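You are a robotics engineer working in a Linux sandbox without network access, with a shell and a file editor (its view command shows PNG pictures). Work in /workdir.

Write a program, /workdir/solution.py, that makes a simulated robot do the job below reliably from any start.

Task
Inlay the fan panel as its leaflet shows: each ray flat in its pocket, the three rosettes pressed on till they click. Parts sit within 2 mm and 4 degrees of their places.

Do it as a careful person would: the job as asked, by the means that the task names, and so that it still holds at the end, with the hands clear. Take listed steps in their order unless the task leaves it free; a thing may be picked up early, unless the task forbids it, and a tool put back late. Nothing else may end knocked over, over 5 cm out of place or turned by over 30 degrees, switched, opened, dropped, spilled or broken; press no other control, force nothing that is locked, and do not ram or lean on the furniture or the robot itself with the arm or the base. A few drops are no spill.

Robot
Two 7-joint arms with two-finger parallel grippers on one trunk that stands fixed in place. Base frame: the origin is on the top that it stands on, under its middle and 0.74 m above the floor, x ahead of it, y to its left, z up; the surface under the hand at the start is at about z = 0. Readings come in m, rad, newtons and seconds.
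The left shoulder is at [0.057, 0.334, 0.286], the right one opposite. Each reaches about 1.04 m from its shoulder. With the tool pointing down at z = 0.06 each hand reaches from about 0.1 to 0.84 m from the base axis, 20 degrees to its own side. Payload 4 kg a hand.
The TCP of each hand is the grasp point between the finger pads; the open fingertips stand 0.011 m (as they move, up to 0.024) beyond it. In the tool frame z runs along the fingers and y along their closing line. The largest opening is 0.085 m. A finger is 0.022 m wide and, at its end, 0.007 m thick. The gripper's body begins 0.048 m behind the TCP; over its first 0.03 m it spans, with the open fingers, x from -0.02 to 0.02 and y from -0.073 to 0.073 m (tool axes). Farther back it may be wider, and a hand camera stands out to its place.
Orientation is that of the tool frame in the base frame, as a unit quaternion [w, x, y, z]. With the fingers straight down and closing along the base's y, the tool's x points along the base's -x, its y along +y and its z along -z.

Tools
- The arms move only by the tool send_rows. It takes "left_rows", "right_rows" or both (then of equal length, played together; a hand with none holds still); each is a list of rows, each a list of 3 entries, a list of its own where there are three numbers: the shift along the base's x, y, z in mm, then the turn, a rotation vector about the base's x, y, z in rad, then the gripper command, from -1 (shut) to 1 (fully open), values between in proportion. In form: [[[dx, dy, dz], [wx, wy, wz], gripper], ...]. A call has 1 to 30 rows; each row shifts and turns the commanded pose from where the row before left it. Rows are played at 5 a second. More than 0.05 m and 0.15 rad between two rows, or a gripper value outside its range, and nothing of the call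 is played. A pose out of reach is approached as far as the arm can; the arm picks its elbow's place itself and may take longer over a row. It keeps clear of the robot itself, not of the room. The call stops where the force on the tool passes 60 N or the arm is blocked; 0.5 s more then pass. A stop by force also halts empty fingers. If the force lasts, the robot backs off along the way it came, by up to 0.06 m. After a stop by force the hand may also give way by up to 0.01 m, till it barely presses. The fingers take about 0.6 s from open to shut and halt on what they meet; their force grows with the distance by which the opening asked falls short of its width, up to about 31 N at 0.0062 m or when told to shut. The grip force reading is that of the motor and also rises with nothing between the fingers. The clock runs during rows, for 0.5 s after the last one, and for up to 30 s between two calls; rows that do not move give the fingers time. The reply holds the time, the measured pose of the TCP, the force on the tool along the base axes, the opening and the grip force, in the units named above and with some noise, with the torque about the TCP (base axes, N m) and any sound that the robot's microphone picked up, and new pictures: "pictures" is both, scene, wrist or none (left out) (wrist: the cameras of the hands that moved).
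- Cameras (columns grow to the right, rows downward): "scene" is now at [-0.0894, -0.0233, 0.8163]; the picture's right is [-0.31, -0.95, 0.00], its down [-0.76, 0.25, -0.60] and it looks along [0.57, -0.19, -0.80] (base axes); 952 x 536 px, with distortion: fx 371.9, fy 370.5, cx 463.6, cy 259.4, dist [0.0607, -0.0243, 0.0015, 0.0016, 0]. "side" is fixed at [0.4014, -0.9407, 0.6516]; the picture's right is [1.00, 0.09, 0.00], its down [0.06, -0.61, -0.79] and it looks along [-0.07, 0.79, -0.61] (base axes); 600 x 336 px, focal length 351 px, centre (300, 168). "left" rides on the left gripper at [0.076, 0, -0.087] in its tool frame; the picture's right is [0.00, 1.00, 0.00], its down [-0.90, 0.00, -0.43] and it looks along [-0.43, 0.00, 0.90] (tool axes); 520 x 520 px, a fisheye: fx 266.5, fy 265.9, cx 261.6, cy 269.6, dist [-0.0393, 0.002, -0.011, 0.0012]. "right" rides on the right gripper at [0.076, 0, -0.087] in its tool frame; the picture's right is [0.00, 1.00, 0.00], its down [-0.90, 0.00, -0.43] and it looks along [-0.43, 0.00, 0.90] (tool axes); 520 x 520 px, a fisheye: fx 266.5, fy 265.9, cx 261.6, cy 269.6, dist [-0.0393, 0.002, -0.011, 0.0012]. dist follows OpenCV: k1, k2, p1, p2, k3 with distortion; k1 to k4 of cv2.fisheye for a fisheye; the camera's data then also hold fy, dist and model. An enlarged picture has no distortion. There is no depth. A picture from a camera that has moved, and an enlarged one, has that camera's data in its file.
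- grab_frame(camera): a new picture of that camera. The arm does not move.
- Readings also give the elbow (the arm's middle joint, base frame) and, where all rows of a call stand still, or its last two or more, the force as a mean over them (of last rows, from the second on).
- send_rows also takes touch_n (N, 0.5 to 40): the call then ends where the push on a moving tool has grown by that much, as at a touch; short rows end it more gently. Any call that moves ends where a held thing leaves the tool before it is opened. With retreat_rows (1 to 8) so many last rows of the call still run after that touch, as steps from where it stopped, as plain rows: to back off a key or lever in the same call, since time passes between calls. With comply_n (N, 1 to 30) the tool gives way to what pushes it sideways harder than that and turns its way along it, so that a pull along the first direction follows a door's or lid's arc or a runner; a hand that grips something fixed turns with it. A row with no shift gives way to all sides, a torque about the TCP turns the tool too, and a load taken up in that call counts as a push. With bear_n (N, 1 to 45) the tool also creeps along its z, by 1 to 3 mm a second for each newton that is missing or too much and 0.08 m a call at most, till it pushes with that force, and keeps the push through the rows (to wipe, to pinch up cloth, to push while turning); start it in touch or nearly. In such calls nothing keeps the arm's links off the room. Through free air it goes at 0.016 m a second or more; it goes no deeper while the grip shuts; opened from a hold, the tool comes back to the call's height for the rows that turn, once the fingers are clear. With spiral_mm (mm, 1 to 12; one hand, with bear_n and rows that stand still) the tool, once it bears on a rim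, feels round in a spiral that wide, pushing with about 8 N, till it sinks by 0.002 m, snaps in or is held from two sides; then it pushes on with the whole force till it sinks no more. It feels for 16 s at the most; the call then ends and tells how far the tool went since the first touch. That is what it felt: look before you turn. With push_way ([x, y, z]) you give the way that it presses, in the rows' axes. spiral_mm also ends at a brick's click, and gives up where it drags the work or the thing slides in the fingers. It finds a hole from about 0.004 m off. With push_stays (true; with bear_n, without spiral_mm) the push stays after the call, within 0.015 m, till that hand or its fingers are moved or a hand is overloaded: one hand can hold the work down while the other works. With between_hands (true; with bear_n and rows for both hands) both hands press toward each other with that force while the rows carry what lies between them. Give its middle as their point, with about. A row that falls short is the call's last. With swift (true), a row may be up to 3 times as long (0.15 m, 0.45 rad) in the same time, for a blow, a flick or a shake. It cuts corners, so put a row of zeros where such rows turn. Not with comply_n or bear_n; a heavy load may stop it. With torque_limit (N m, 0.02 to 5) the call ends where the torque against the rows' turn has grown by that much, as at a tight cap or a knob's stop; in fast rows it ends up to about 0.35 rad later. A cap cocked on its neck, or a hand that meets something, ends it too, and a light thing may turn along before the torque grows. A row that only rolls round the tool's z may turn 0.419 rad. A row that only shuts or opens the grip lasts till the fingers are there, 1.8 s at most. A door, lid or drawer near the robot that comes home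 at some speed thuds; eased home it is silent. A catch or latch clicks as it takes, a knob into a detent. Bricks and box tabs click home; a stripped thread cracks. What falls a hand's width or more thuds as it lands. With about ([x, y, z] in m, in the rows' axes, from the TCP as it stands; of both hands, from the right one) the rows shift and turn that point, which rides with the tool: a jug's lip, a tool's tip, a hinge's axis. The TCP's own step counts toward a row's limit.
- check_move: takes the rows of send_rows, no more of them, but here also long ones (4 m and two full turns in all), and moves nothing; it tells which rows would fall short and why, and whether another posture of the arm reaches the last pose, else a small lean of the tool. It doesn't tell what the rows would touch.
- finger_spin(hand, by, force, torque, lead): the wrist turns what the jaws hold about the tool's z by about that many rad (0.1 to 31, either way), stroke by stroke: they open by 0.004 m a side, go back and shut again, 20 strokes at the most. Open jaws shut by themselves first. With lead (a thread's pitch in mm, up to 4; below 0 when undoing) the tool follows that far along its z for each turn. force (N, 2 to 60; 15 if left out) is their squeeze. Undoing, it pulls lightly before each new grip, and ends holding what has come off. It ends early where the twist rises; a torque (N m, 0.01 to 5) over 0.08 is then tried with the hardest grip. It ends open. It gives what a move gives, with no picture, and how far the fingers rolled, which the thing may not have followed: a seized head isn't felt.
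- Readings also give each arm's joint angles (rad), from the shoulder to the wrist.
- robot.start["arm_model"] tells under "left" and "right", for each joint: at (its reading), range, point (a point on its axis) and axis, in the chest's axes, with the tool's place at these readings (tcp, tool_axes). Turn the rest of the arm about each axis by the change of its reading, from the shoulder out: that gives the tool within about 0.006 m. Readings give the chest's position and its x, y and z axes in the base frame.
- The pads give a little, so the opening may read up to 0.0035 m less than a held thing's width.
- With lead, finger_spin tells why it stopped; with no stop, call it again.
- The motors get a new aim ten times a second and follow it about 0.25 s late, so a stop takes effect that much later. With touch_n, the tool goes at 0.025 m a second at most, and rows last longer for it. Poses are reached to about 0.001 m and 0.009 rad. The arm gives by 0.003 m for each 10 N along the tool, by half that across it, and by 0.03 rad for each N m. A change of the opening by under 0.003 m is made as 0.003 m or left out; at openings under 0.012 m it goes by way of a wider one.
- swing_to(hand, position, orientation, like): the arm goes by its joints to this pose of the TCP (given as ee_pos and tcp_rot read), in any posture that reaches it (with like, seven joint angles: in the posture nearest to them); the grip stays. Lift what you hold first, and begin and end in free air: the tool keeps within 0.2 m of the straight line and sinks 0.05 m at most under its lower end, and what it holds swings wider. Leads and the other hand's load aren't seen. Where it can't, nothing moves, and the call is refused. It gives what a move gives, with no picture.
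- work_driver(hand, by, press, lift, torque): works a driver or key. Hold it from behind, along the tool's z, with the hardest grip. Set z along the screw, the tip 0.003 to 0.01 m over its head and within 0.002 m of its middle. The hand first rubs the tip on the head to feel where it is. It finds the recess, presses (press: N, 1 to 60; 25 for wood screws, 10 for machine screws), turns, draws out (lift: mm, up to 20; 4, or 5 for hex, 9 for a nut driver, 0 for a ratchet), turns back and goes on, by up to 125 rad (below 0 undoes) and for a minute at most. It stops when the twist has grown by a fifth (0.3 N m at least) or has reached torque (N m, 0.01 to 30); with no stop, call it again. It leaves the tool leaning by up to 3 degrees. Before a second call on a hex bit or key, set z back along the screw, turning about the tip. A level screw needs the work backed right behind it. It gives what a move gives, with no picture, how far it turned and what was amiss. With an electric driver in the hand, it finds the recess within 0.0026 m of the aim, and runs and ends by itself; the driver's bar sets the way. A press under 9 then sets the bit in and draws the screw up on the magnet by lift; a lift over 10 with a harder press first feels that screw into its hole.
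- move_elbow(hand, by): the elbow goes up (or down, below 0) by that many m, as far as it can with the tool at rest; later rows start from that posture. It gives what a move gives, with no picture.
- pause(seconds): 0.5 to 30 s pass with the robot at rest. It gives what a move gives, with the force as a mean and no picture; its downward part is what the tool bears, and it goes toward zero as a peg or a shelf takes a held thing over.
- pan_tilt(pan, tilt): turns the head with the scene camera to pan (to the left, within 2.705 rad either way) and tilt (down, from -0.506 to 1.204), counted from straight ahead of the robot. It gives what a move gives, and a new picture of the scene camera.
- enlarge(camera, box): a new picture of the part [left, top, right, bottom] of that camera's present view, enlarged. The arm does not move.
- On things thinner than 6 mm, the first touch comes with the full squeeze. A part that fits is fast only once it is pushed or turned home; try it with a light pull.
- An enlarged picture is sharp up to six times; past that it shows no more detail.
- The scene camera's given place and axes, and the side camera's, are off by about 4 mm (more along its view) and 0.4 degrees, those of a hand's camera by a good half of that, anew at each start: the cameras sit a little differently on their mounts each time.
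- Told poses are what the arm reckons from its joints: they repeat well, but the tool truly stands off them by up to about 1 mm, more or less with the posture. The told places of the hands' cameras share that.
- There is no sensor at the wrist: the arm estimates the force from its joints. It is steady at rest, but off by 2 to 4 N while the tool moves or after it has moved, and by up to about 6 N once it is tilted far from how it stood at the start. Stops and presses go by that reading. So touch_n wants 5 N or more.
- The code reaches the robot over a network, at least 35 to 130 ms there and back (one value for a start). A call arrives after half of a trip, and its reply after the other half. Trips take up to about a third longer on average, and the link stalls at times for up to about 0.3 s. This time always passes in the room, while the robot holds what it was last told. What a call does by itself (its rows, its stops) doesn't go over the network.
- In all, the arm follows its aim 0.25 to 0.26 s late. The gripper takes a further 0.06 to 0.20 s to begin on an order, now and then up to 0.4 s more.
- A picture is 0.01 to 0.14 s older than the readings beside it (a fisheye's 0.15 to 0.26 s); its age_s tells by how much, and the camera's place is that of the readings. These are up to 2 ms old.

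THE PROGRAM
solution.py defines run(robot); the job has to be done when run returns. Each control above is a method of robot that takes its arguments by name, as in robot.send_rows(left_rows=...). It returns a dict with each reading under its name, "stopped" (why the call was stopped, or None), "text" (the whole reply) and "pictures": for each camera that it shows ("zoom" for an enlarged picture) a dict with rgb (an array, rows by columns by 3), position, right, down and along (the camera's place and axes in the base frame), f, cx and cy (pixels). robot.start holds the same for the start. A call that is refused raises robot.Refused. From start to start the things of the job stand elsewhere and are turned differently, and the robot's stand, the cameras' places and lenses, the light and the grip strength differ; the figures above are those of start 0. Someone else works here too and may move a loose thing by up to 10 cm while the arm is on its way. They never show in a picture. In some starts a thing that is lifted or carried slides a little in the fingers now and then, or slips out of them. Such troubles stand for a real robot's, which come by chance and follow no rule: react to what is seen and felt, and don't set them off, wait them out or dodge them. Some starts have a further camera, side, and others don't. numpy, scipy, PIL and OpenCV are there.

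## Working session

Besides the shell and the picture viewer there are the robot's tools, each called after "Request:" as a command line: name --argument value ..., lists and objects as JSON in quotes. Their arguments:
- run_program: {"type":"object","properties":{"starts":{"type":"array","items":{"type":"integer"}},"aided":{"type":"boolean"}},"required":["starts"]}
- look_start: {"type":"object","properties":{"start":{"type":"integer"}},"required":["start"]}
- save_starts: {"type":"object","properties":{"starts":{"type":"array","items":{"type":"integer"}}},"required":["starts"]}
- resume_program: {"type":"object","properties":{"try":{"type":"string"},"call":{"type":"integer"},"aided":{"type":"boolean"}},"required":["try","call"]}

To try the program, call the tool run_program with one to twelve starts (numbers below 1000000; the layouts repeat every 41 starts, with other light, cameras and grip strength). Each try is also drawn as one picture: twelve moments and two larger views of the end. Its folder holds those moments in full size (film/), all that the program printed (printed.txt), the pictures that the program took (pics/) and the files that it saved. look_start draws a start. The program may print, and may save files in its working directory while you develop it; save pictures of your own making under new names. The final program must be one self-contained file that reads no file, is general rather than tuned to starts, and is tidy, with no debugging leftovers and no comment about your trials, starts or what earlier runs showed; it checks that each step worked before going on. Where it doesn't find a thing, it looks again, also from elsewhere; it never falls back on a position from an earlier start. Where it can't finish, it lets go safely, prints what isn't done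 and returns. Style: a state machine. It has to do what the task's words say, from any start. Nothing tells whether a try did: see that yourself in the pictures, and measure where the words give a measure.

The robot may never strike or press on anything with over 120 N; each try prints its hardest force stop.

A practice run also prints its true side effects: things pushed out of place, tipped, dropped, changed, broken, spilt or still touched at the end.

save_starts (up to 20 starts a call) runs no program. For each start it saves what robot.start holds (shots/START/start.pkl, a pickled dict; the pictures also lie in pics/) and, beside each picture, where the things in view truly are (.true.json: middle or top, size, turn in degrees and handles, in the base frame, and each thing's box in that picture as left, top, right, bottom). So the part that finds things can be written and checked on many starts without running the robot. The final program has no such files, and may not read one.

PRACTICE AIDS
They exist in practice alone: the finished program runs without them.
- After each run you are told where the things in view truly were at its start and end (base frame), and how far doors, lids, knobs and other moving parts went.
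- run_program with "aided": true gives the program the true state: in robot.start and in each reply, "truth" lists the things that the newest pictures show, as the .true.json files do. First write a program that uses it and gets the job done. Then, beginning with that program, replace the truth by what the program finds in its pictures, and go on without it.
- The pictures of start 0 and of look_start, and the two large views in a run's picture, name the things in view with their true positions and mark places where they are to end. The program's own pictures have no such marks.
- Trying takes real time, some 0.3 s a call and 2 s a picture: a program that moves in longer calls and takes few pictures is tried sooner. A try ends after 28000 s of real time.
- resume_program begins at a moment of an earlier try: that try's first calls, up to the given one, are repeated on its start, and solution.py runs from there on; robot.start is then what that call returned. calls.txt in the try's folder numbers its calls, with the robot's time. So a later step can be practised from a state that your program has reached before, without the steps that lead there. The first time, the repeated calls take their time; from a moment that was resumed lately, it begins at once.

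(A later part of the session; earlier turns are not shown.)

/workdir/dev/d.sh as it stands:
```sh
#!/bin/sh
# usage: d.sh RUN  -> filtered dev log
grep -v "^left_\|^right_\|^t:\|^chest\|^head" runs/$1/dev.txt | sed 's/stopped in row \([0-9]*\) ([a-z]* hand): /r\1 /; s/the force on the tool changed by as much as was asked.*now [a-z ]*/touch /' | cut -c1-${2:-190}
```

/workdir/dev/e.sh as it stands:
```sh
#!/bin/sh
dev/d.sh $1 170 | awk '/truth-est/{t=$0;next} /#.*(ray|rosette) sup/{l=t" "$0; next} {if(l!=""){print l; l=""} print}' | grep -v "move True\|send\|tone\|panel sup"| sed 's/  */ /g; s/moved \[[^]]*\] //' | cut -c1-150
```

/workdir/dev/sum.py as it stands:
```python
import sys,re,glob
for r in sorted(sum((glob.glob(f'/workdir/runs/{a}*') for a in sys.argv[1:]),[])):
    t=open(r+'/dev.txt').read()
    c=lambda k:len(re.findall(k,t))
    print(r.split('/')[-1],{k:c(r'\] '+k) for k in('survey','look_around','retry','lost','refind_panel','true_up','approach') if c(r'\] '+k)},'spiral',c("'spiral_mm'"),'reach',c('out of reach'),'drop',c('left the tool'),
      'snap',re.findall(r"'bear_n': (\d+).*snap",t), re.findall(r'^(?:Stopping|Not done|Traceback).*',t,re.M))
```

Request:
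run_program --starts '[8,9,10,11,12,13]' --aided true

```text
start 8: the program ran to its end; ended at 520 s after 361 calls; force stops 0; side effects: none; picture: runs/037_start8/film.png
truly, at the start (base frame, m): fan panel middle [0.275, 0.005, 0.021], turned -87.0 degrees; walnut ray middle [0.305, 0.29, 0.021], turned -90.0 degrees; lime ray middle [0.195, -0.283, 0.021], turned 90.0 degrees; cherry ray middle [0.185, 0.29, 0.021], turned -90.0 degrees; lime ray middle [0.365, 0.29, 0.021], turned 90.0 degrees; walnut ray middle [0.361, -0.419, 0.021], turned 158.0 degrees; lime ray middle [0.44, -0.304, 0.021], turned 174.0 degrees; cherry ray middle [0.265, -0.283, 0.021], turned -90.0 degrees; lime ray middle [0.245, 0.29, 0.021], turned 90.0 degrees; walnut ray middle [0.469, 0.322, 0.017], turned -98.0 degrees; large rosette middle [0.2, -0.464, 0.019], turned 61.0 degrees; small rosette middle [0.189, 0.414, 0.02], turned 44.0 degrees; small rosette middle [0.278, 0.416, 0.02], turned -180.0 degrees; fan panel leaflet middle [0.581, -0.005, 0.133], turned -90.0 degrees; duster middle [0.507, 0.542, 0.018], its own corners [[0.566, 0.599, 0.003], [0.608, 0.522, 0.007], [0.37, 0.49, 0.001], [0.537, 0.615, 0.009]], 31% lying open; ray board middle [0.305, 0.335, 0.005], turned -90.0 degrees
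truly, at the end (base frame, m): fan panel middle [0.275, 0.005, 0.021], turned -87.0 degrees; walnut ray middle [0.314, 0.007, 0.032], turned 3.0 degrees; lime ray middle [0.306, 0.041, 0.032], turned 23.0 degrees; cherry ray middle [0.293, -0.058, 0.032], turned -38.0 degrees; lime ray middle [0.26, 0.091, 0.032], turned 63.0 degrees; walnut ray middle [0.236, -0.095, 0.032], turned -77.0 degrees; lime ray middle [0.267, -0.081, 0.032], turned -57.0 degrees; cherry ray middle [0.287, 0.07, 0.032], turned 43.0 degrees; lime ray middle [0.309, -0.027, 0.032], turned -17.0 degrees; walnut ray middle [0.227, 0.102, 0.032], turned 83.0 degrees; large rosette middle [0.214, 0.003, 0.043], turned 62.0 degrees; small rosette middle [0.179, 0.159, 0.039], turned -42.0 degrees; small rosette middle [0.194, -0.157, 0.039], turned -177.0 degrees; duster middle [0.507, 0.542, 0.018], its own corners [[0.566, 0.599, 0.003], [0.608, 0.522, 0.007], [0.37, 0.49, 0.001], [0.537, 0.615, 0.009]], 31% lying open; orange t-shirt middle [0.241, 0.577, 0.043], its own corners (two of the hem, then the upper outer ends) [[0.25, 0.483, 0.004], [0.224, 0.587, 0.002], [0.369, 0.497, 0.012], [0.175, 0.512, 0.001]], the middle of its top edge [0.274, 0.687, 0.004], 12% lying open; ray board middle [0.305, 0.335, 0.005], turned -90.0 degrees
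The fan panel is inlaid.

start 9: the program ran to its end; ended at 504 s after 356 calls; force stops 0; side effects: none; picture: runs/037_start9/film.png
truly, at the start (base frame, m): fan panel middle [0.279, -0.045, 0.021], turned 95.0 degrees; walnut ray middle [0.355, 0.24, 0.021], turned -90.0 degrees; lime ray middle [0.245, -0.333, 0.021], turned 90.0 degrees; cherry ray middle [0.235, 0.24, 0.021], turned -90.0 degrees; lime ray middle [0.415, 0.24, 0.021], turned 90.0 degrees; walnut ray middle [0.39, -0.506, 0.02], turned -133.0 degrees; lime ray middle [0.529, -0.354, 0.018], turned -148.0 degrees; cherry ray middle [0.315, -0.333, 0.021], turned -90.0 degrees; lime ray middle [0.295, 0.24, 0.021], turned 90.0 degrees; walnut ray middle [0.475, 0.24, 0.021], turned -90.0 degrees; large rosette middle [0.229, -0.501, 0.02], turned -133.0 degrees; small rosette middle [0.327, 0.351, 0.02], turned 94.0 degrees; small rosette middle [0.412, 0.368, 0.02], turned 5.0 degrees; ray board middle [0.355, 0.285, 0.005], turned -90.0 degrees; fan panel leaflet middle [0.628, -0.061, 0.133], turned -91.0 degrees; duster middle [0.557, 0.492, 0.018], its own corners [[0.616, 0.549, 0.003], [0.659, 0.472, 0.007], [0.42, 0.44, 0.001], [0.587, 0.565, 0.009]], 31% lying open
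truly, at the end (base frame, m): fan panel middle [0.279, -0.045, 0.021], turned 95.0 degrees; walnut ray middle [0.332, -0.139, 0.032], turned -95.0 degrees; lime ray middle [0.25, -0.082, 0.032], turned -155.0 degrees; cherry ray middle [0.258, 0.018, 0.032], turned 145.0 degrees; lime ray middle [0.283, 0.043, 0.032], turned 125.0 degrees; walnut ray middle [0.241, -0.048, 0.032], turned -175.0 degrees; lime ray middle [0.298, -0.13, 0.032], turned -115.0 degrees; cherry ray middle [0.27, -0.11, 0.032], turned -135.0 degrees; lime ray middle [0.244, -0.014, 0.032], turned 165.0 degrees; walnut ray middle [0.314, 0.056, 0.032], turned 105.0 degrees; large rosette middle [0.34, -0.039, 0.043], turned -145.0 degrees; small rosette middle [0.382, -0.194, 0.039], turned 96.0 degrees; small rosette middle [0.353, 0.12, 0.039], turned 6.0 degrees; orange t-shirt middle [0.291, 0.527, 0.043], its own corners (two of the hem, then the upper outer ends) [[0.3, 0.433, 0.004], [0.274, 0.537, 0.002], [0.419, 0.447, 0.011], [0.225, 0.462, 0.001]], the middle of its top edge [0.324, 0.637, 0.004], 12% lying open; duster middle [0.557, 0.492, 0.018], its own corners [[0.616, 0.549, 0.003], [0.659, 0.472, 0.007], [0.42, 0.44, 0.001], [0.587, 0.565, 0.009]], 31% lying open; rosette board middle [0.355, -0.385, 0.005], turned -90.0 degrees
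The fan panel is inlaid.

start 10: the program ran to its end; ended at 337 s after 261 calls; force stops 0; side effects: none; picture: runs/037_start10/film.png
truly, at the start (base frame, m): fan panel middle [0.218, -0.052, 0.021], turned 83.0 degrees; walnut ray middle [0.355, 0.24, 0.021], turned -90.0 degrees; lime ray middle [0.245, -0.333, 0.021], turned 90.0 degrees; cherry ray middle [0.235, 0.24, 0.021], turned -90.0 degrees; lime ray middle [0.415, 0.24, 0.021], turned 90.0 degrees; walnut ray middle [0.385, -0.333, 0.021], turned 90.0 degrees; lime ray middle [0.522, -0.413, 0.019], turned 147.0 degrees; cherry ray middle [0.315, -0.333, 0.021], turned -90.0 degrees; lime ray middle [0.295, 0.24, 0.021], turned 90.0 degrees; walnut ray middle [0.499, 0.309, 0.021], turned 114.0 degrees; large rosette middle [0.287, -0.499, 0.02], turned 117.0 degrees; small rosette middle [0.255, 0.36, 0.02], turned -90.0 degrees; small rosette middle [0.377, 0.353, 0.02], turned 63.0 degrees; fan panel leaflet middle [0.62, -0.05, 0.133], turned -90.0 degrees; ray board middle [0.355, 0.285, 0.005], turned -90.0 degrees; duster middle [0.557, 0.492, 0.018], its own corners [[0.616, 0.549, 0.003], [0.659, 0.472, 0.007], [0.42, 0.44, 0.001], [0.588, 0.565, 0.009]], 31% lying open
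truly, at the end (base frame, m): fan panel middle [0.218, -0.052, 0.021], turned 83.0 degrees; walnut ray middle [0.179, -0.047, 0.032], turned 173.0 degrees; lime ray middle [0.245, -0.333, 0.021], turned 90.0 degrees; cherry ray middle [0.211, 0.014, 0.032], turned 133.0 degrees; lime ray middle [0.415, 0.24, 0.021], turned 90.0 degrees; walnut ray middle [0.249, -0.155, 0.032], turned -107.0 degrees; lime ray middle [0.516, -0.411, 0.021], turned 147.0 degrees; cherry ray middle [0.195, -0.114, 0.032], turned -147.0 degrees; lime ray middle [0.295, 0.24, 0.021], turned 90.0 degrees; walnut ray middle [0.274, 0.04, 0.032], turned 93.0 degrees; large rosette middle [0.287, -0.499, 0.02], turned 117.0 degrees; small rosette middle [0.255, 0.36, 0.02], turned -90.0 degrees; small rosette middle [0.377, 0.353, 0.02], turned 63.0 degrees; orange t-shirt middle [0.291, 0.527, 0.043], its own corners (two of the hem, then the upper outer ends) [[0.3, 0.433, 0.004], [0.274, 0.537, 0.002], [0.419, 0.447, 0.011], [0.225, 0.462, 0.001]], the middle of its top edge [0.324, 0.637, 0.004], 12% lying open; duster middle [0.557, 0.492, 0.018], its own corners [[0.616, 0.549, 0.003], [0.659, 0.472, 0.007], [0.42, 0.44, 0.001], [0.588, 0.565, 0.009]], 31% lying open; rosette board middle [0.355, -0.385, 0.005], turned -90.0 degrees
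Stopping: the lime ray in pocket 4 won't go home
Not done: lime ray in pocket 2, lime ray in pocket 4, lime ray in pocket 6, lime ray in pocket 8, large rosette, right small rosette, left small rosette

start 11: the program ran to its end; ended at 610 s after 478 calls; force stops 0; side effects: none; picture: runs/037_start11/film.png
truly, at the start (base frame, m): fan panel middle [0.285, 0.004, 0.021], turned 1.0 degrees; walnut ray middle [0.355, 0.24, 0.021], turned -90.0 degrees; lime ray middle [0.239, -0.319, 0.021], turned 87.0 degrees; cherry ray middle [0.235, 0.24, 0.021], turned -90.0 degrees; lime ray middle [0.415, 0.24, 0.021], turned 90.0 degrees; walnut ray middle [0.409, -0.301, 0.021], turned 137.0 degrees; lime ray middle [0.577, -0.366, 0.012], turned 67.0 degrees; cherry ray middle [0.34, -0.459, 0.021], turned 92.0 degrees; lime ray middle [0.295, 0.24, 0.021], turned 90.0 degrees; walnut ray middle [0.533, 0.301, 0.018], turned 166.0 degrees; large rosette middle [0.226, -0.486, 0.02], turned -122.0 degrees; small rosette middle [0.289, 0.348, 0.02], turned 175.0 degrees; small rosette middle [0.345, 0.36, 0.02], turned -90.0 degrees; duster middle [0.557, 0.492, 0.018], its own corners [[0.616, 0.549, 0.003], [0.659, 0.472, 0.007], [0.42, 0.44, 0.001], [0.588, 0.565, 0.009]], 31% lying open; ray board middle [0.355, 0.285, 0.005], turned -90.0 degrees; fan panel leaflet middle [0.626, -0.013, 0.133], turned -92.0 degrees
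truly, at the end (base frame, m): fan panel middle [0.288, 0.005, 0.021], turned 0.0 degrees; walnut ray middle [0.386, -0.038, 0.032], turned 10.0 degrees; lime ray middle [0.374, -0.007, 0.032], turned 30.0 degrees; cherry ray middle [0.352, 0.02, 0.032], turned 50.0 degrees; lime ray middle [0.253, 0.037, 0.032], turned 110.0 degrees; walnut ray middle [0.288, 0.043, 0.032], turned 90.0 degrees; lime ray middle [0.201, -0.007, 0.032], turned 150.0 degrees; cherry ray middle [0.223, 0.02, 0.032], turned 130.0 degrees; lime ray middle [0.321, 0.037, 0.032], turned 71.0 degrees; walnut ray middle [0.19, -0.04, 0.032], turned 170.0 degrees; large rosette middle [0.288, -0.057, 0.043], turned -119.0 degrees; small rosette middle [0.446, -0.083, 0.039], turned 180.0 degrees; small rosette middle [0.13, -0.085, 0.039], turned -95.0 degrees; orange t-shirt middle [0.291, 0.527, 0.043], its own corners (two of the hem, then the upper outer ends) [[0.3, 0.433, 0.004], [0.274, 0.537, 0.002], [0.419, 0.447, 0.011], [0.225, 0.462, 0.001]], the middle of its top edge [0.324, 0.637, 0.004], 12% lying open; duster middle [0.557, 0.492, 0.018], its own corners [[0.616, 0.549, 0.003], [0.659, 0.472, 0.007], [0.42, 0.44, 0.001], [0.588, 0.565, 0.009]], 31% lying open; rosette board middle [0.346, -0.377, 0.005], turned -93.0 degrees
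The fan panel is inlaid.

start 12: the program ran to its end; ended at 482 s after 363 calls; force stops 0; side effects: none; picture: runs/037_start12/film.png
truly, at the start (base frame, m): fan panel middle [0.316, -0.037, 0.021], turned -91.0 degrees; walnut ray middle [0.355, 0.24, 0.021], turned -90.0 degrees; lime ray middle [0.245, -0.333, 0.021], turned 90.0 degrees; cherry ray middle [0.227, 0.245, 0.021], turned 80.0 degrees; lime ray middle [0.415, 0.24, 0.021], turned 90.0 degrees; walnut ray middle [0.385, -0.333, 0.021], turned 90.0 degrees; lime ray middle [0.496, -0.354, 0.021], turned -2.0 degrees; cherry ray middle [0.315, -0.333, 0.021], turned -90.0 degrees; lime ray middle [0.295, 0.24, 0.021], turned 90.0 degrees; walnut ray middle [0.475, 0.24, 0.021], turned -90.0 degrees; large rosette middle [0.335, -0.462, 0.02], turned -3.0 degrees; small rosette middle [0.237, 0.358, 0.02], turned 52.0 degrees; small rosette middle [0.355, 0.348, 0.02], turned -59.0 degrees; ray board middle [0.355, 0.285, 0.005], turned -90.0 degrees; fan panel leaflet middle [0.62, -0.05, 0.133], turned -90.0 degrees; duster middle [0.557, 0.492, 0.018], its own corners [[0.616, 0.549, 0.003], [0.659, 0.472, 0.007], [0.42, 0.44, 0.001], [0.588, 0.565, 0.009]], 31% lying open
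truly, at the end (base frame, m): fan panel middle [0.316, -0.037, 0.021], turned -91.0 degrees; walnut ray middle [0.27, -0.134, 0.032], turned -81.0 degrees; lime ray middle [0.35, -0.003, 0.032], turned 19.0 degrees; cherry ray middle [0.333, 0.027, 0.032], turned 39.0 degrees; lime ray middle [0.307, 0.049, 0.032], turned 59.0 degrees; walnut ray middle [0.274, 0.062, 0.032], turned 79.0 degrees; lime ray middle [0.348, -0.072, 0.032], turned -21.0 degrees; cherry ray middle [0.329, -0.102, 0.032], turned -41.0 degrees; lime ray middle [0.303, -0.123, 0.032], turned -61.0 degrees; walnut ray middle [0.355, -0.038, 0.032], turned -1.0 degrees; large rosette middle [0.255, -0.036, 0.043], turned -1.0 degrees; small rosette middle [0.224, -0.193, 0.039], turned 88.0 degrees; small rosette middle [0.232, 0.123, 0.039], turned -46.0 degrees; orange t-shirt middle [0.291, 0.527, 0.043], its own corners (two of the hem, then the upper outer ends) [[0.3, 0.433, 0.004], [0.274, 0.537, 0.002], [0.419, 0.447, 0.011], [0.225, 0.462, 0.001]], the middle of its top edge [0.324, 0.637, 0.004], 12% lying open; duster middle [0.557, 0.492, 0.018], its own corners [[0.616, 0.549, 0.003], [0.659, 0.472, 0.007], [0.42, 0.44, 0.001], [0.588, 0.565, 0.009]], 31% lying open; rosette board middle [0.355, -0.385, 0.005], turned -90.0 degrees
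The fan panel is inlaid.

start 13: the program ran to its end; ended at 458 s after 335 calls; force stops 0; side effects: none; picture: runs/037_start13/film.png
truly, at the start (base frame, m): fan panel middle [0.323, -0.097, 0.021], turned -85.0 degrees; walnut ray middle [0.355, 0.19, 0.021], turned -90.0 degrees; lime ray middle [0.245, -0.383, 0.021], turned 90.0 degrees; cherry ray middle [0.235, 0.19, 0.021], turned -90.0 degrees; lime ray middle [0.415, 0.19, 0.021], turned 90.0 degrees; walnut ray middle [0.421, -0.362, 0.021], turned 144.0 degrees; lime ray middle [0.406, -0.525, 0.021], turned -175.0 degrees; cherry ray middle [0.315, -0.383, 0.021], turned -90.0 degrees; lime ray middle [0.295, 0.19, 0.021], turned 90.0 degrees; walnut ray middle [0.475, 0.19, 0.021], turned -90.0 degrees; large rosette middle [0.27, -0.54, 0.02], turned -173.0 degrees; small rosette middle [0.3, 0.31, 0.02], turned 179.0 degrees; small rosette middle [0.409, 0.301, 0.02], turned 141.0 degrees; ray board middle [0.355, 0.235, 0.005], turned -90.0 degrees; fan panel leaflet middle [0.625, -0.097, 0.133], turned -89.0 degrees; duster middle [0.557, 0.442, 0.018], its own corners [[0.616, 0.499, 0.003], [0.659, 0.422, 0.007], [0.42, 0.39, 0.001], [0.587, 0.515, 0.009]], 31% lying open
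truly, at the end (base frame, m): fan panel middle [0.323, -0.097, 0.021], turned -85.0 degrees; walnut ray middle [0.362, -0.094, 0.032], turned 6.0 degrees; lime ray middle [0.358, -0.128, 0.032], turned -15.0 degrees; cherry ray middle [0.344, -0.16, 0.032], turned -35.0 degrees; lime ray middle [0.304, -0.013, 0.032], turned 65.0 degrees; walnut ray middle [0.27, -0.004, 0.032], turned 85.0 degrees; lime ray middle [0.32, -0.185, 0.032], turned -55.0 degrees; cherry ray middle [0.332, -0.032, 0.032], turned 45.0 degrees; lime ray middle [0.352, -0.06, 0.032], turned 25.0 degrees; walnut ray middle [0.288, -0.2, 0.032], turned -75.0 degrees; large rosette middle [0.262, -0.103, 0.043], turned -175.0 degrees; small rosette middle [0.25, -0.263, 0.039], turned 140.0 degrees; small rosette middle [0.22, 0.052, 0.039], turned 139.0 degrees; orange t-shirt middle [0.291, 0.477, 0.043], its own corners (two of the hem, then the upper outer ends) [[0.3, 0.383, 0.004], [0.274, 0.487, 0.002], [0.419, 0.397, 0.011], [0.225, 0.412, 0.001]], the middle of its top edge [0.324, 0.587, 0.004], 12% lying open; rosette board middle [0.355, -0.435, 0.005], turned -90.0 degrees; duster middle [0.557, 0.442, 0.018], its own corners [[0.616, 0.499, 0.003], [0.659, 0.422, 0.007], [0.42, 0.39, 0.001], [0.587, 0.515, 0.009]], 31% lying open
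The fan panel is inlaid.
```

```bash
cd /workdir; python3 dev/sum.py 037; dev/e.sh 037_start10 | tail -90
```

```text
037_start10 {'survey': 1, 'retry': 12, 'approach': 6} spiral 0 reach 0 drop 0 snap [] ["Stopping: the lime ray in pocket 4 won't go home", 'Not done: lime ray in pocket 2, lime ray in pocket 4, lime ray in pocket 6, lime ray in pocket 8, large rosette, right small rosette, left small rosette']
037_start11 {'survey': 1, 'retry': 11, 'true_up': 4, 'approach': 13} spiral 2 reach 0 drop 0 snap ['26', '22', '22'] []
037_start12 {'survey': 1, 'look_around': 1, 'retry': 1, 'approach': 13} spiral 0 reach 0 drop 0 snap ['30', '18', '22'] []
037_start13 {'survey': 1, 'approach': 12} spiral 0 reach 0 drop 0 snap ['26', '18', '26'] []
037_start8 {'survey': 1, 'look_around': 1, 'approach': 14} spiral 0 reach 0 drop 0 snap ['26', '22', '18'] []
037_start9 {'survey': 1, 'look_around': 1, 'retry': 1, 'true_up': 1, 'approach': 13} spiral 1 reach 0 drop 0 snap ['22', '22', '18'] []
[179 c119] carry 
 truth-est [ 0.4 -0.1 0.1] yaw 133.0 tilt 1 #35 ray sup 0.80 at [209.6 13. 62.4] yaw 132.9 tilt 0.3 w 19.6
[185 c121] align 
 truth-est [-0.2 -0.1 -0.1] yaw 132.0 tilt 0 #37 ray sup 0.91 at [211.2 12.1 31.6] yaw 132.4 tilt 0.1 w 19.6
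[187 c125] lay_in 
[193 c130] press_flat 
 move False [-0.2 -0. 4.6] [ 0. 0.4 -0.1] ('to', array([208., 16., 64.]), [1.447, 0.586, 0.241, 1.991, 0.014, 0.663, -2.098])
[197 c133] tick_off 
[197 c133] choose 
[206 c136] approach left cherry ray in pocket 7 cost 16 from [ 315. -332. 7.] lean 5
 truth-est [-0.6 0.3 10.1] yaw -90.0 tilt 0 #43 ray sup 0.73 at [ 311.4 -332.8 21.6] yaw -90.8 tilt 158.7 w 38.0
[215 c142] grasp 
 truth-est [ 0.7 -0.2 0.8] yaw -91.0 tilt 0 #44 ray sup 0.98 at [ 313.2 -332.8 8.7] yaw -90.6 tilt 0.4 w 20.0
[223 c146] carry 
 truth-est [ 0.9 -0.1 0.8] yaw -147.0 tilt 0 #46 ray sup 0.77 at [ 194.1 -113.9 62.7] yaw -147.4 tilt 0.1 w 20.0
[226 c148] align 
 truth-est [ 1.1 -0.1 0. ] yaw -147.0 tilt 1 #48 ray sup 0.93 at [ 194. -113.9 31.5] yaw -147.3 tilt 0.2 w 20.0
[228 c152] lay_in 
[234 c156] press_flat 
 move False [-0.7 -0.3 4.8] [-0. -0.1 0. ] ('to', array([ 196., -112., 63.]), [0.637, 0.915, -0.981, 1.777, 0.86, 0.909, 0.59])
[237 c159] tick_off 
[237 c159] choose 
[246 c162] approach right lime ray in pocket 4 cost 41 from [ 521. -413. 5.] lean 7
 truth-est [ 0.3 0.6 -0.4] yaw 147.0 tilt 8 #51 ray sup 0.99 at [ 520. -413.6 8.1] yaw 147.1 tilt 8.5 w 38.0
[250 c167] grasp 
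 truth-est [ 0.1 0.3 -0.2] yaw 147.0 tilt 8 #52 ray sup 0.99 at [ 520.2 -413.3 7.8] yaw 147.2 tilt 8.2 w 19.2
[255 c171] carry 
 truth-est [-3.8 1.7 -3.5] yaw 153.0 tilt 0 #53 ray sup 0.83 at [189.8 -13.7 65. ] yaw 152.9 tilt 0.0 w 18.9
[259 c173] align 
 truth-est [-0.6 0.6 -1.8] yaw 152.0 tilt 0 #55 ray sup 0.89 at [187.6 -14.7 29.3] yaw 152.3 tilt 0.2 w 18.9
[261 c177] retry 
[263 c178] carry 
 truth-est [-0.4 0.7 0.3] yaw 152.0 tilt 0 #57 ray sup 0.98 at [187.4 -14.8 59.2] yaw 152.4 tilt 0.2 w 18.9
[264 c180] align 
 truth-est [-0.5 0.2 0.1] yaw 153.0 tilt 1 #59 ray sup 0.96 at [185.5 -12.3 30.4] yaw 152.8 tilt 0.3 w 17.9
[266 c184] retry 
[268 c185] carry 
 truth-est [-3. 1.2 -1.9] yaw 153.0 tilt 1 #61 ray sup 0.84 at [188. -12.2 63.4] yaw 152.9 tilt 0.1 w 17.9
[269 c187] align 
 truth-est [-0.8 0.3 0. ] yaw 153.0 tilt 1 #63 ray sup 0.91 at [187.8 -13.3 29.5] yaw 152.8 tilt 0.2 w 17.9
[271 c191] retry 
[273 c192] carry 
 truth-est [-1.1 -0.1 -8.9] yaw 153.0 tilt 1 #66 ray sup 0.84 at [190.2 -14. 69.6] yaw 152.8 tilt 11.8 w 17.9
[274 c194] align 
 truth-est [-0.5 1. 0.2] yaw 153.0 tilt 1 #68 ray sup 0.89 at [186.5 -13. 28.3] yaw 152.8 tilt 0.0 w 17.9
[276 c198] retry 
[278 c199] carry 
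 truth-est [-5. 1.7 -3.2] yaw 153.0 tilt 1 #70 ray sup 0.82 at [190.9 -14.7 62.7] yaw 152.9 tilt 0.3 w 17.9
[279 c201] align 
 truth-est [-0.9 1.2 -0.4] yaw 153.0 tilt 1 #72 ray sup 0.91 at [185.9 -13.1 27.9] yaw 152.8 tilt 0.2 w 17.9
[281 c205] retry 
[283 c206] carry 
 truth-est [-4.2 1.5 -3.9] yaw 153.0 tilt 1 #75 ray sup 0.81 at [189.5 -13.6 63.4] yaw 152.9 tilt 1.6 w 17.9
[284 c208] align 
 truth-est [ 0. 0.7 -1.1] yaw 153.0 tilt 1 #77 ray sup 0.88 at [186. -13.7 28.6] yaw 152.8 tilt 0.2 w 17.9
[286 c212] retry 
[288 c213] carry 
 truth-est [-4.2 3.6 -4.1] yaw 152.0 tilt 1 #79 ray sup 0.82 at [190.2 -16.6 62.6] yaw 152.5 tilt 0.1 w 17.9
[289 c215] align 
 truth-est [-0.4 1. -2. ] yaw 152.0 tilt 0 #82 ray sup 0.96 at [185.7 -11.1 28.5] yaw 152.3 tilt 1.4 w 17.9
[291 c219] retry 
[293 c220] carry 
 truth-est [-0.8 1.3 -3.6] yaw 152.0 tilt 0 #85 ray sup 0.81 at [187.3 -11.6 61.2] yaw 152.6 tilt 2.8 w 17.9
[294 c222] align 
 truth-est [-0.6 0.1 -0.8] yaw 153.0 tilt 0 #87 ray sup 0.96 at [188.7 -14.1 29.3] yaw 152.7 tilt 0.1 w 17.9
[297 c226] retry 
[299 c227] carry 
 truth-est [-3.1 1.7 -2.9] yaw 153.0 tilt 0 #89 ray sup 0.85 at [191.1 -14.7 63.4] yaw 152.9 tilt 0.2 w 17.9
[300 c229] align 
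 truth-est [-0.2 0.6 0.2] yaw 153.0 tilt 1 #91 ray sup 0.96 at [185.3 -12.6 28.3] yaw 152.7 tilt 0.3 w 17.5
[301 c233] retry 
[303 c234] carry 
 truth-est [-5.6 4.4 -4.5] yaw 153.0 tilt 1 #94 ray sup 0.83 at [190.4 -16.3 63. ] yaw 152.8 tilt 1.4 w 17.5
[304 c236] align 
 truth-est [-0.4 1. -0.9] yaw 153.0 tilt 1 #96 ray sup 0.94 at [185.4 -13. 27.4] yaw 152.6 tilt 0.3 w 17.5
[306 c240] retry 
[308 c241] carry 
 truth-est [-4.5 3.9 -5.6] yaw 153.0 tilt 1 #99 ray sup 0.77 at [189.5 -16. 63.1] yaw 152.7 tilt 0.3 w 17.5
[309 c243] align 
 truth-est [ -5.7 5.5 -10.3] yaw 153.0 tilt 3 #102 ray sup 0.72 at [189.7 -17.4 34.8] yaw 152.7 tilt 0.2 w 17.5
[312 c247] retry 
[315 c248] carry 
 truth-est [-3.7 4. -8.1] yaw 153.0 tilt 3 #104 ray sup 0.80 at [187.7 -15.9 62.6] yaw 152.6 tilt 0.2 w 17.5
[316 c250] align 
 truth-est [-5.1 3.7 -5. ] yaw 153.0 tilt 4 #107 ray sup 0.86 at [190.2 -14.2 29.5] yaw 152.6 tilt 5.0 w 17.5
[318 c254] retry 
Stopping: the lime ray in pocket 4 won't go home
 move False [ 0.4 0.9 14.4] [ 0.1 0.1 -0.1] ('to', array([ 516., -408., 32.]), [-0.291, 0.799, -0.234, 1.614, 0.248, 0.906, -0.627])
Not done: lime ray in pocket 2, lime ray in pocket 4, lime ray in pocket 6, lime ray in pocket 8, large rosette, right small rosette, left small roset
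PANEL [278.8, -60.0, 0.0, 0.0, 0.0, 82.8]
```

```bash
cd /workdir; cat dev/show.py; python3 dev/show.py runs/037_start10 52 53 55 57 59 61 66 70 43
```

```text
import sys,glob; sys.path.insert(0,'/workdir')
from tools import *
run=glob.glob(f'runs/{int(sys.argv[1]):03d}_*')[0] if sys.argv[1].isdigit() else sys.argv[1]
ims=[cv2.imread(glob.glob(f'{run}/fit_{int(n):03d}_*')[0])[...,::-1] for n in sys.argv[2:]]
sheet(ims,min(3,len(ims)),'v.png',(520,520),['']*len(ims))
```

View /workdir/v.png

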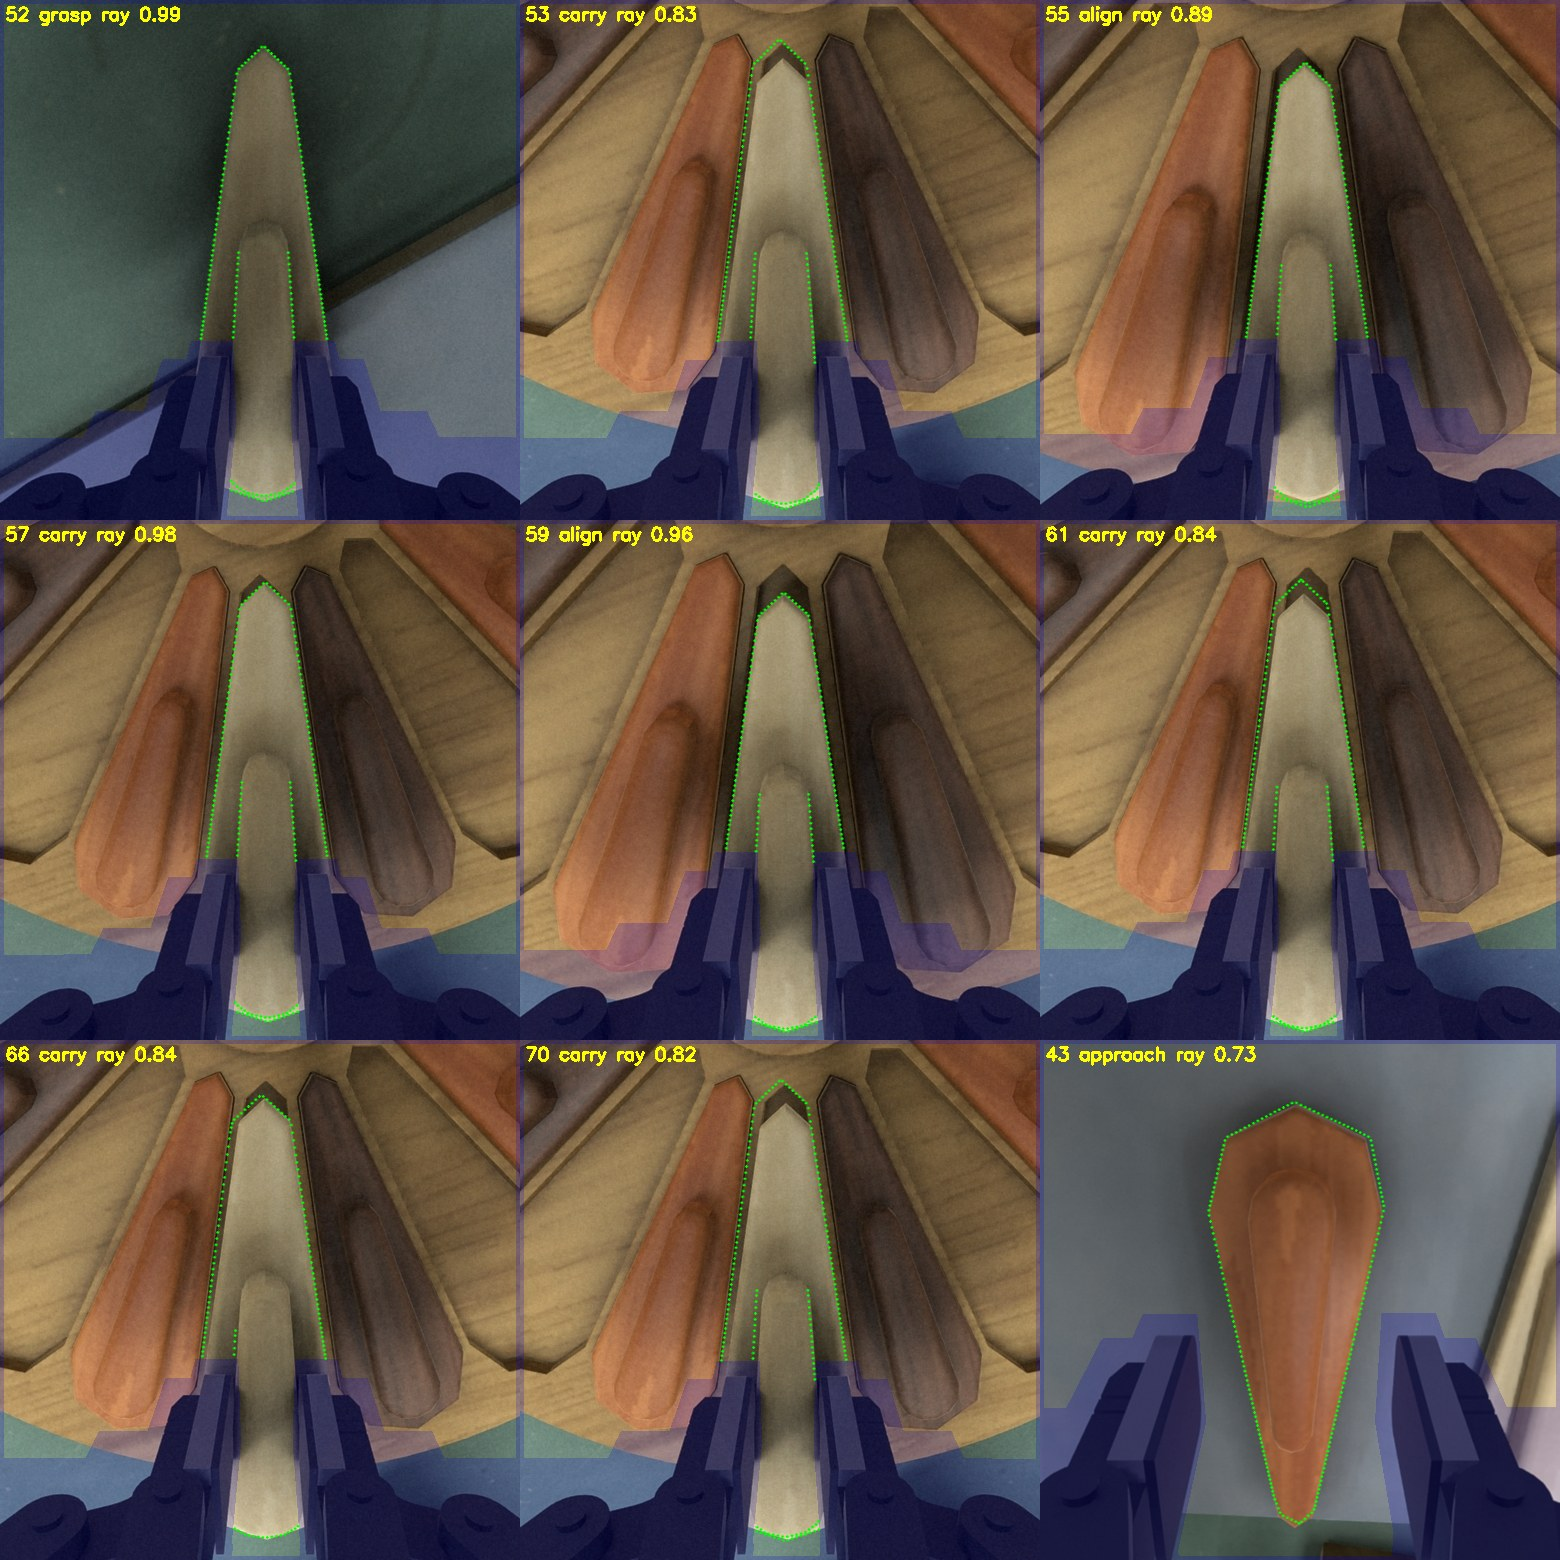

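```bash
cd /workdir; dev/e.sh 037_start11 | grep -v "tick_off\|choose" | tail -150 | cut -c1-130
```

```text
[271 c184] lay_in 
[276 c188] press_flat 
 move False [0.7 0.3 4.3] [0.1 0. 0.1] ('to', array([352., 22., 64.]), [0.136, 0.805, -0.846, 1.894, 0.618, 0.73, 0.991])
[280 c192] approach left lime ray in pocket 6 cost 39 from [415. 239. 6.] lean 2
 truth-est [1. 1.2 0.1] yaw 90.0 tilt 0 #71 ray sup 1.00 at [414. 238.8 9.4] yaw 89.9 tilt 0.1 w 38.0
[285 c197] grasp 
 truth-est [ 1.3 1. -0.1] yaw 90.0 tilt 0 #72 ray sup 0.98 at [413.7 239.1 9.6] yaw 90.3 tilt 0.1 w 19.3
[289 c201] carry 
 truth-est [-0.8 3.7 -3.9] yaw 110.0 tilt 0 #73 ray sup 0.83 at [252.8 33.3 64.4] yaw 110.2 tilt 0.2 w 19.3
[292 c203] align 
 truth-est [ 1.1 1.2 -1.7] yaw 110.0 tilt 0 #75 ray sup 0.88 at [249. 38.8 29.2] yaw 110.0 tilt 0.2 w 19.3
[294 c207] retry 
[296 c208] carry 
 truth-est [0.5 1.4 0.3] yaw 110.0 tilt 1 #78 ray sup 0.78 at [249.3 38. 58.2] yaw 110.0 tilt 2.3 w 19.3
[297 c210] align 
 truth-est [ 0.7 0.7 -2.4] yaw 110.0 tilt 2 #80 ray sup 0.97 at [248.2 41.3 27.9] yaw 110.0 tilt 0.3 w 19.3
[300 c214] retry 
[301 c215] carry 
 truth-est [ 0.4 3.1 -4.8] yaw 110.0 tilt 2 #83 ray sup 0.79 at [250.9 35.9 68.7] yaw 110.5 tilt 10.3 w 19.3
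[302 c217] align 
 truth-est [ 1. 0.8 -2.8] yaw 111.0 tilt 2 #85 ray sup 0.97 at [249.9 38.3 28.3] yaw 110.6 tilt 0.4 w 19.3
[304 c221] retry 
[306 c222] carry 
 truth-est [-0.7 3.5 -5.4] yaw 111.0 tilt 2 #87 ray sup 0.83 at [252.6 35.5 61.9] yaw 110.5 tilt 0.5 w 19.3
[307 c224] align 
 truth-est [ 0.8 0.4 -2.4] yaw 111.0 tilt 2 #89 ray sup 0.99 at [249.2 38.7 27.9] yaw 110.6 tilt 0.3 w 19.3
[309 c228] retry 
[311 c229] carry 
 truth-est [-2.3 4.8 -7.4] yaw 111.0 tilt 2 #92 ray sup 0.82 at [251.7 33.7 78.5] yaw 110.4 tilt 22.2 w 19.3
[312 c231] align 
 truth-est [ 1.1 0.9 -2.3] yaw 110.0 tilt 2 #94 ray sup 0.96 at [248.9 39.1 27.8] yaw 110.1 tilt 0.3 w 19.3
[314 c235] retry 
[316 c236] carry 
 truth-est [ 0.6 3.3 -5.3] yaw 110.0 tilt 2 #96 ray sup 0.81 at [249.3 36.7 59.8] yaw 110.0 tilt 0.3 w 19.3
[317 c238] align 
 truth-est [-0.1 3. -5. ] yaw 111.0 tilt 2 #98 ray sup 0.81 at [251.1 36. 30.5] yaw 110.3 tilt 0.4 w 19.3
[319 c242] lay_in 
 move False [-0.5 -0.8 9.9] [0.1 0.1 0.2] ('to', array([246., 55., 52.]), [0.625, 0.552, -0.469, 2.196, 0.51, 0.503, -0.276])
 ["left joints allow a turn about the tool's z of: [4.014, -4.538]", 'the left tool went since the first touch: [0.0016, -0.0009, 
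[329 c246] blocked 
[329 c246] retry 
[330 c247] carry 
 truth-est [-0.6 2. -5.4] yaw 111.0 tilt 0 #101 ray sup 0.81 at [252.9 36.3 63.9] yaw 110.6 tilt 3.6 w 19.3
[331 c249] align 
 truth-est [ 1.1 0.7 -2.1] yaw 111.0 tilt 0 #103 ray sup 0.88 at [249.9 40.3 28.6] yaw 110.5 tilt 0.1 w 19.3
[334 c253] retry 
[336 c254] carry 
 truth-est [-1.8 5.6 -6.2] yaw 111.0 tilt 0 #106 ray sup 0.69 at [252.8 35.4 63.7] yaw 110.6 tilt 0.1 w 19.3
[336 c256] align 
 truth-est [ 1.2 0.4 -2. ] yaw 110.0 tilt 2 #108 ray sup 0.96 at [248.7 41.6 27.5] yaw 110.1 tilt 0.4 w 19.3
[339 c260] retry 
[341 c261] carry 
 truth-est [ 0.9 1.2 -1.8] yaw 110.0 tilt 1 #111 ray sup 0.93 at [249.1 41.7 57.3] yaw 110.1 tilt 0.3 w 19.3
[342 c263] align 
 truth-est [ 0.5 0.5 -2.2] yaw 110.0 tilt 2 #113 ray sup 0.96 at [251.4 37.5 30.7] yaw 110.0 tilt 0.2 w 19.3
[344 c267] lay_in 
 move False [-0.3 0.4 1.3] [-0. -0. -0.] ('to', array([247., 53., 55.]), [0.644, 0.564, -0.445, 2.196, 0.518, 0.485, -0.269])
[350 c271] press_flat 
 move False [-0.4 -0.1 4.4] [-0. -0. -0.] ('to', array([252., 37., 62.]), [0.642, 0.564, -0.471, 2.135, 0.485, 0.55, -0.246])
[359 c277] approach right lime ray in pocket 8 cost 39 from [ 573. -364. 5.] lean 8
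 truth-est [ 1.1 -2. -0.3] yaw 67.0 tilt 0 #116 ray sup 1.00 at [ 575.9 -364. 0.8] yaw 67.3 tilt 0.2 w 38.0
[364 c282] grasp 
 truth-est [ 1.4 -2. 0.3] yaw 67.0 tilt 0 #117 ray sup 1.00 at [ 5.746e+02 -3.640e+02 2.000e-01] yaw 67.6 tilt 0.4 w 19.6
[369 c286] carry 
 truth-est [-0.4 1.7 -1.8] yaw 150.0 tilt 0 #118 ray sup 0.85 at [201.4 -6.7 63.3] yaw 149.9 tilt 0.2 w 19.6
[373 c288] align 
 truth-est [ 1.5 -0. -0.3] yaw 150.0 tilt 0 #120 ray sup 1.00 at [197.6 -5. 29.8] yaw 150.2 tilt 0.3 w 19.6
[375 c292] retry 
[377 c293] carry 
 truth-est [-0.1 0.9 -2.2] yaw 150.0 tilt 0 #122 ray sup 0.85 at [199.1 -5.9 62.7] yaw 150.1 tilt 0.3 w 19.6
[378 c295] align 
 truth-est [ 2. 0. -0.1] yaw 150.0 tilt 0 #124 ray sup 0.99 at [198. -5. 29.6] yaw 150.3 tilt 0.2 w 19.6
[379 c299] retry 
[381 c300] carry 
 truth-est [ 1.5 0.5 -0.5] yaw 150.0 tilt 0 #126 ray sup 1.00 at [197.5 -5.5 61. ] yaw 150.3 tilt 0.2 w 19.6
[382 c302] align 
 truth-est [ 1.7 0. -0.3] yaw 150.0 tilt 0 #128 ray sup 1.00 at [198.3 -6. 30.8] yaw 150.3 tilt 0.2 w 19.6
[384 c306] lay_in 
[390 c311] press_flat 
 move False [0.3 0.1 4.5] [0.3 0.3 0. ] ('to', array([199., -6., 62.]), [0.782, 0.571, -0.506, 2.135, 0.506, 0.548, -2.183])
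[394 c315] approach right lime ray in pocket 4 cost 38 from [295. 239. 6.] lean 5
 truth-est [0.5 0.3 0.4] yaw 90.0 tilt 0 #131 ray sup 1.00 at [294.4 239.6 9.1] yaw 90.0 tilt 0.6 w 38.0
[400 c320] grasp 
 truth-est [0.2 0. 0.4] yaw 90.0 tilt 0 #132 ray sup 0.99 at [294.7 239.9 9.1] yaw 90.1 tilt 0.5 w 19.6
[405 c324] carry 
 truth-est [ 0.5 0.1 -1. ] yaw 70.0 tilt 0 #133 ray sup 0.97 at [318.4 37.9 62.5] yaw 70.4 tilt 0.2 w 19.6
[407 c326] align 
 truth-est [-0.2 -0.1 -0.2] yaw 70.0 tilt 0 #135 ray sup 0.99 at [320.1 38.1 30.7] yaw 70.4 tilt 0.2 w 19.6
[409 c330] lay_in 
[414 c334] press_flat 
 move False [-0.1 0.2 4.6] [-0. 0.2 -0.2] ('to', array([320., 38., 62.]), [0.389, 0.88, -0.929, 1.791, 0.866, 0.939, -0.482])
[426 c340] approach left lime ray in pocket 2 cost 21 from [ 237. -318. 7.] lean 2
 truth-est [1.2 1.2 2.1] yaw 87.0 tilt 0 #138 ray sup 0.93 at [ 237.8 -319.8 7.4] yaw 86.8 tilt 2.0 w 38.0
[437 c346] grasp 
 truth-est [1.2 1. 1.7] yaw 87.0 tilt 0 #139 ray sup 0.93 at [ 236.8 -319.6 7.8] yaw 87.0 tilt 1.8 w 19.3
[441 c350] carry 
 truth-est [1. 0.3 1.2] yaw 30.0 tilt 2 #140 ray sup 0.94 at [374. -6.4 62.3] yaw 30.3 tilt 0.1 w 19.3
[445 c352] align 
 truth-est [0.4 0.3 0.8] yaw 30.0 tilt 2 #142 ray sup 0.97 at [373.6 -6.3 30.7] yaw 29.9 tilt 0.3 w 19.3
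[446 c356] lay_in 
[452 c360] press_flat 
 move False [ 0.2 -0.1 4.5] [-0. 0.1 0.1] ('to', array([373., -7., 62.]), [0.323, 0.838, -0.815, 1.766, 0.778, 0.892, 1.124])
[462 c366] approach right large rosette cost 5 from [ 223. -488. 6.] lean 5
 truth-est [-0.3 -0.5 -1.2] yaw -122.0 tilt 0 #144 large rosette sup 1.00 at [ 226.3 -485.5 9.7] yaw -2.0 tilt 0.2 w 48.4
[465 c369] grasp 
 truth-est [ 0.1 -0.8 -0.2] yaw -122.0 tilt 0 #145 large rosette sup 1.00 at [ 227. -485.2 9.7] yaw -2.0 tilt 0.1 w 30.1
[470 c373] carry 
 truth-est [ 0.6 -0.5 -1.1] yaw -120.0 tilt 1 #146 large rosette sup 0.98 at [287.5 -55.4 62.6] yaw 0.0 tilt 0.3 w 30.1
[474 c375] align 
 truth-est [ 0.2 0.3 -0.2] yaw -120.0 tilt 1 #148 large rosette sup 0.99 at [285.8 -56.3 45.7] yaw 0.0 tilt 0.2 w 30.1
[476 c379] press_on 
 move False [ 0.4 -0.1 1.6] [-0.2 0.3 0.2] ('to', array([286., -59., 66.]), [0.586, 0.515, -0.305, 2.183, 0.215, 0.422, 0.536])
[491 c389] check 
 truth-est [ 0.7 0.5 -0.4] yaw -120.0 tilt 0 #151 large rosette sup 0.96 at [286.2 -56.5 31.9] yaw 0.5 tilt 0.2 w 37.6
[499 c394] approach left left small rosette cost 8 from [345. 360. 7.] lean 2
 truth-est [ 0.4 -0.6 -1. ] yaw -90.0 tilt 0 #152 small rosette sup 0.97 at [344.6 360.7 9.5] yaw -0.0 tilt 0.3 w 36.7
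[502 c397] grasp 
 truth-est [ 0.5 -0.4 -1. ] yaw -90.0 tilt 0 #153 small rosette sup 0.90 at [344.5 360.5 9.5] yaw -0.1 tilt 0.3 w 18.7
[507 c401] carry 
 truth-est [ 0.5 -0.5 -1.1] yaw -89.0 tilt 0 #154 small rosette sup 0.92 at [127.5 -84.5 62.6] yaw 0.6 tilt 0.1 w 18.7
[512 c403] align 
 truth-est [-0. -0.3 -0.2] yaw -90.0 tilt 0 #156 small rosette sup 0.94 at [129.1 -82.8 40.7] yaw 0.1 tilt 0.1 w 18.7
[514 c407] press_on 
[530 c419] check 
 truth-est [ 0.4 -0.1 0.6] yaw -97.0 tilt 0 #159 small rosette sup 0.76 at [128.7 -82.9 26.9] yaw -7.3 tilt 0.4 w 25.9
[530 c421] true_up 
[540 c426] check 
 truth-est [0.6 0.1 0.2] yaw -97.0 tilt 0 #161 small rosette sup 0.75 at [128.5 -83. 27.3] yaw -6.7 tilt 0.3 w 26.5
[540 c428] true_up 
[548 c433] check 
 truth-est [ 0.2 -0.7 0.3] yaw -96.0 tilt 0 #163 small rosette sup 0.74 at [128.9 -83.3 27.2] yaw -6.2 tilt 0.3 w 26.5
[548 c435] true_up 
[558 c440] check 
 truth-est [ 0.8 -0.3 0.1] yaw -96.0 tilt 0 #165 small rosette sup 0.78 at [129.3 -83.7 27.4] yaw -5.7 tilt 0.3 w 26.5
[558 c442] true_up 
[567 c447] check 
 truth-est [ 0.2 -0.8 -0.1] yaw -95.0 tilt 0 #167 small rosette sup 0.75 at [129.8 -84.1 27.6] yaw -4.9 tilt 0.3 w 26.5
[567 c450] approach left right small rosette cost 9 from [289. 348. 4.] lean 4
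 truth-est [ 0.6 1.2 -0.6] yaw 175.0 tilt 0 #168 small rosette sup 0.95 at [288.4 346.7 9.1] yaw 40.4 tilt 0.3 w 37.3
[573 c453] grasp 
 truth-est [2. 1.2 0.3] yaw 176.0 tilt 0 #169 small rosette sup 0.82 at [287. 345.6 9.2] yaw 41.0 tilt 1.3 w 18.4
[578 c457] carry 
 truth-est [ 1. 1.3 -0.5] yaw -180.0 tilt 1 #170 small rosette sup 0.84 at [446.7 -82.3 62. ] yaw 45.3 tilt 1.3 w 18.4
[583 c459] align 
 truth-est [ 1.2 0.8 -0.2] yaw -180.0 tilt 1 #172 small rosette sup 0.85 at [444.8 -83.8 40.7] yaw 45.2 tilt 0.3 w 18.4
[585 c463] press_on 
[601 c474] check 
 truth-est [1. 1.3 0.4] yaw 180.0 tilt 0 #175 small rosette sup 0.75 at [444.9 -84.4 27.1] yaw 44.8 tilt 0.4 w 25.9
The fan panel is inlaid.
PANEL [287.2, -57.5, -0.0, 0.0, 0.0, 0.1]
```

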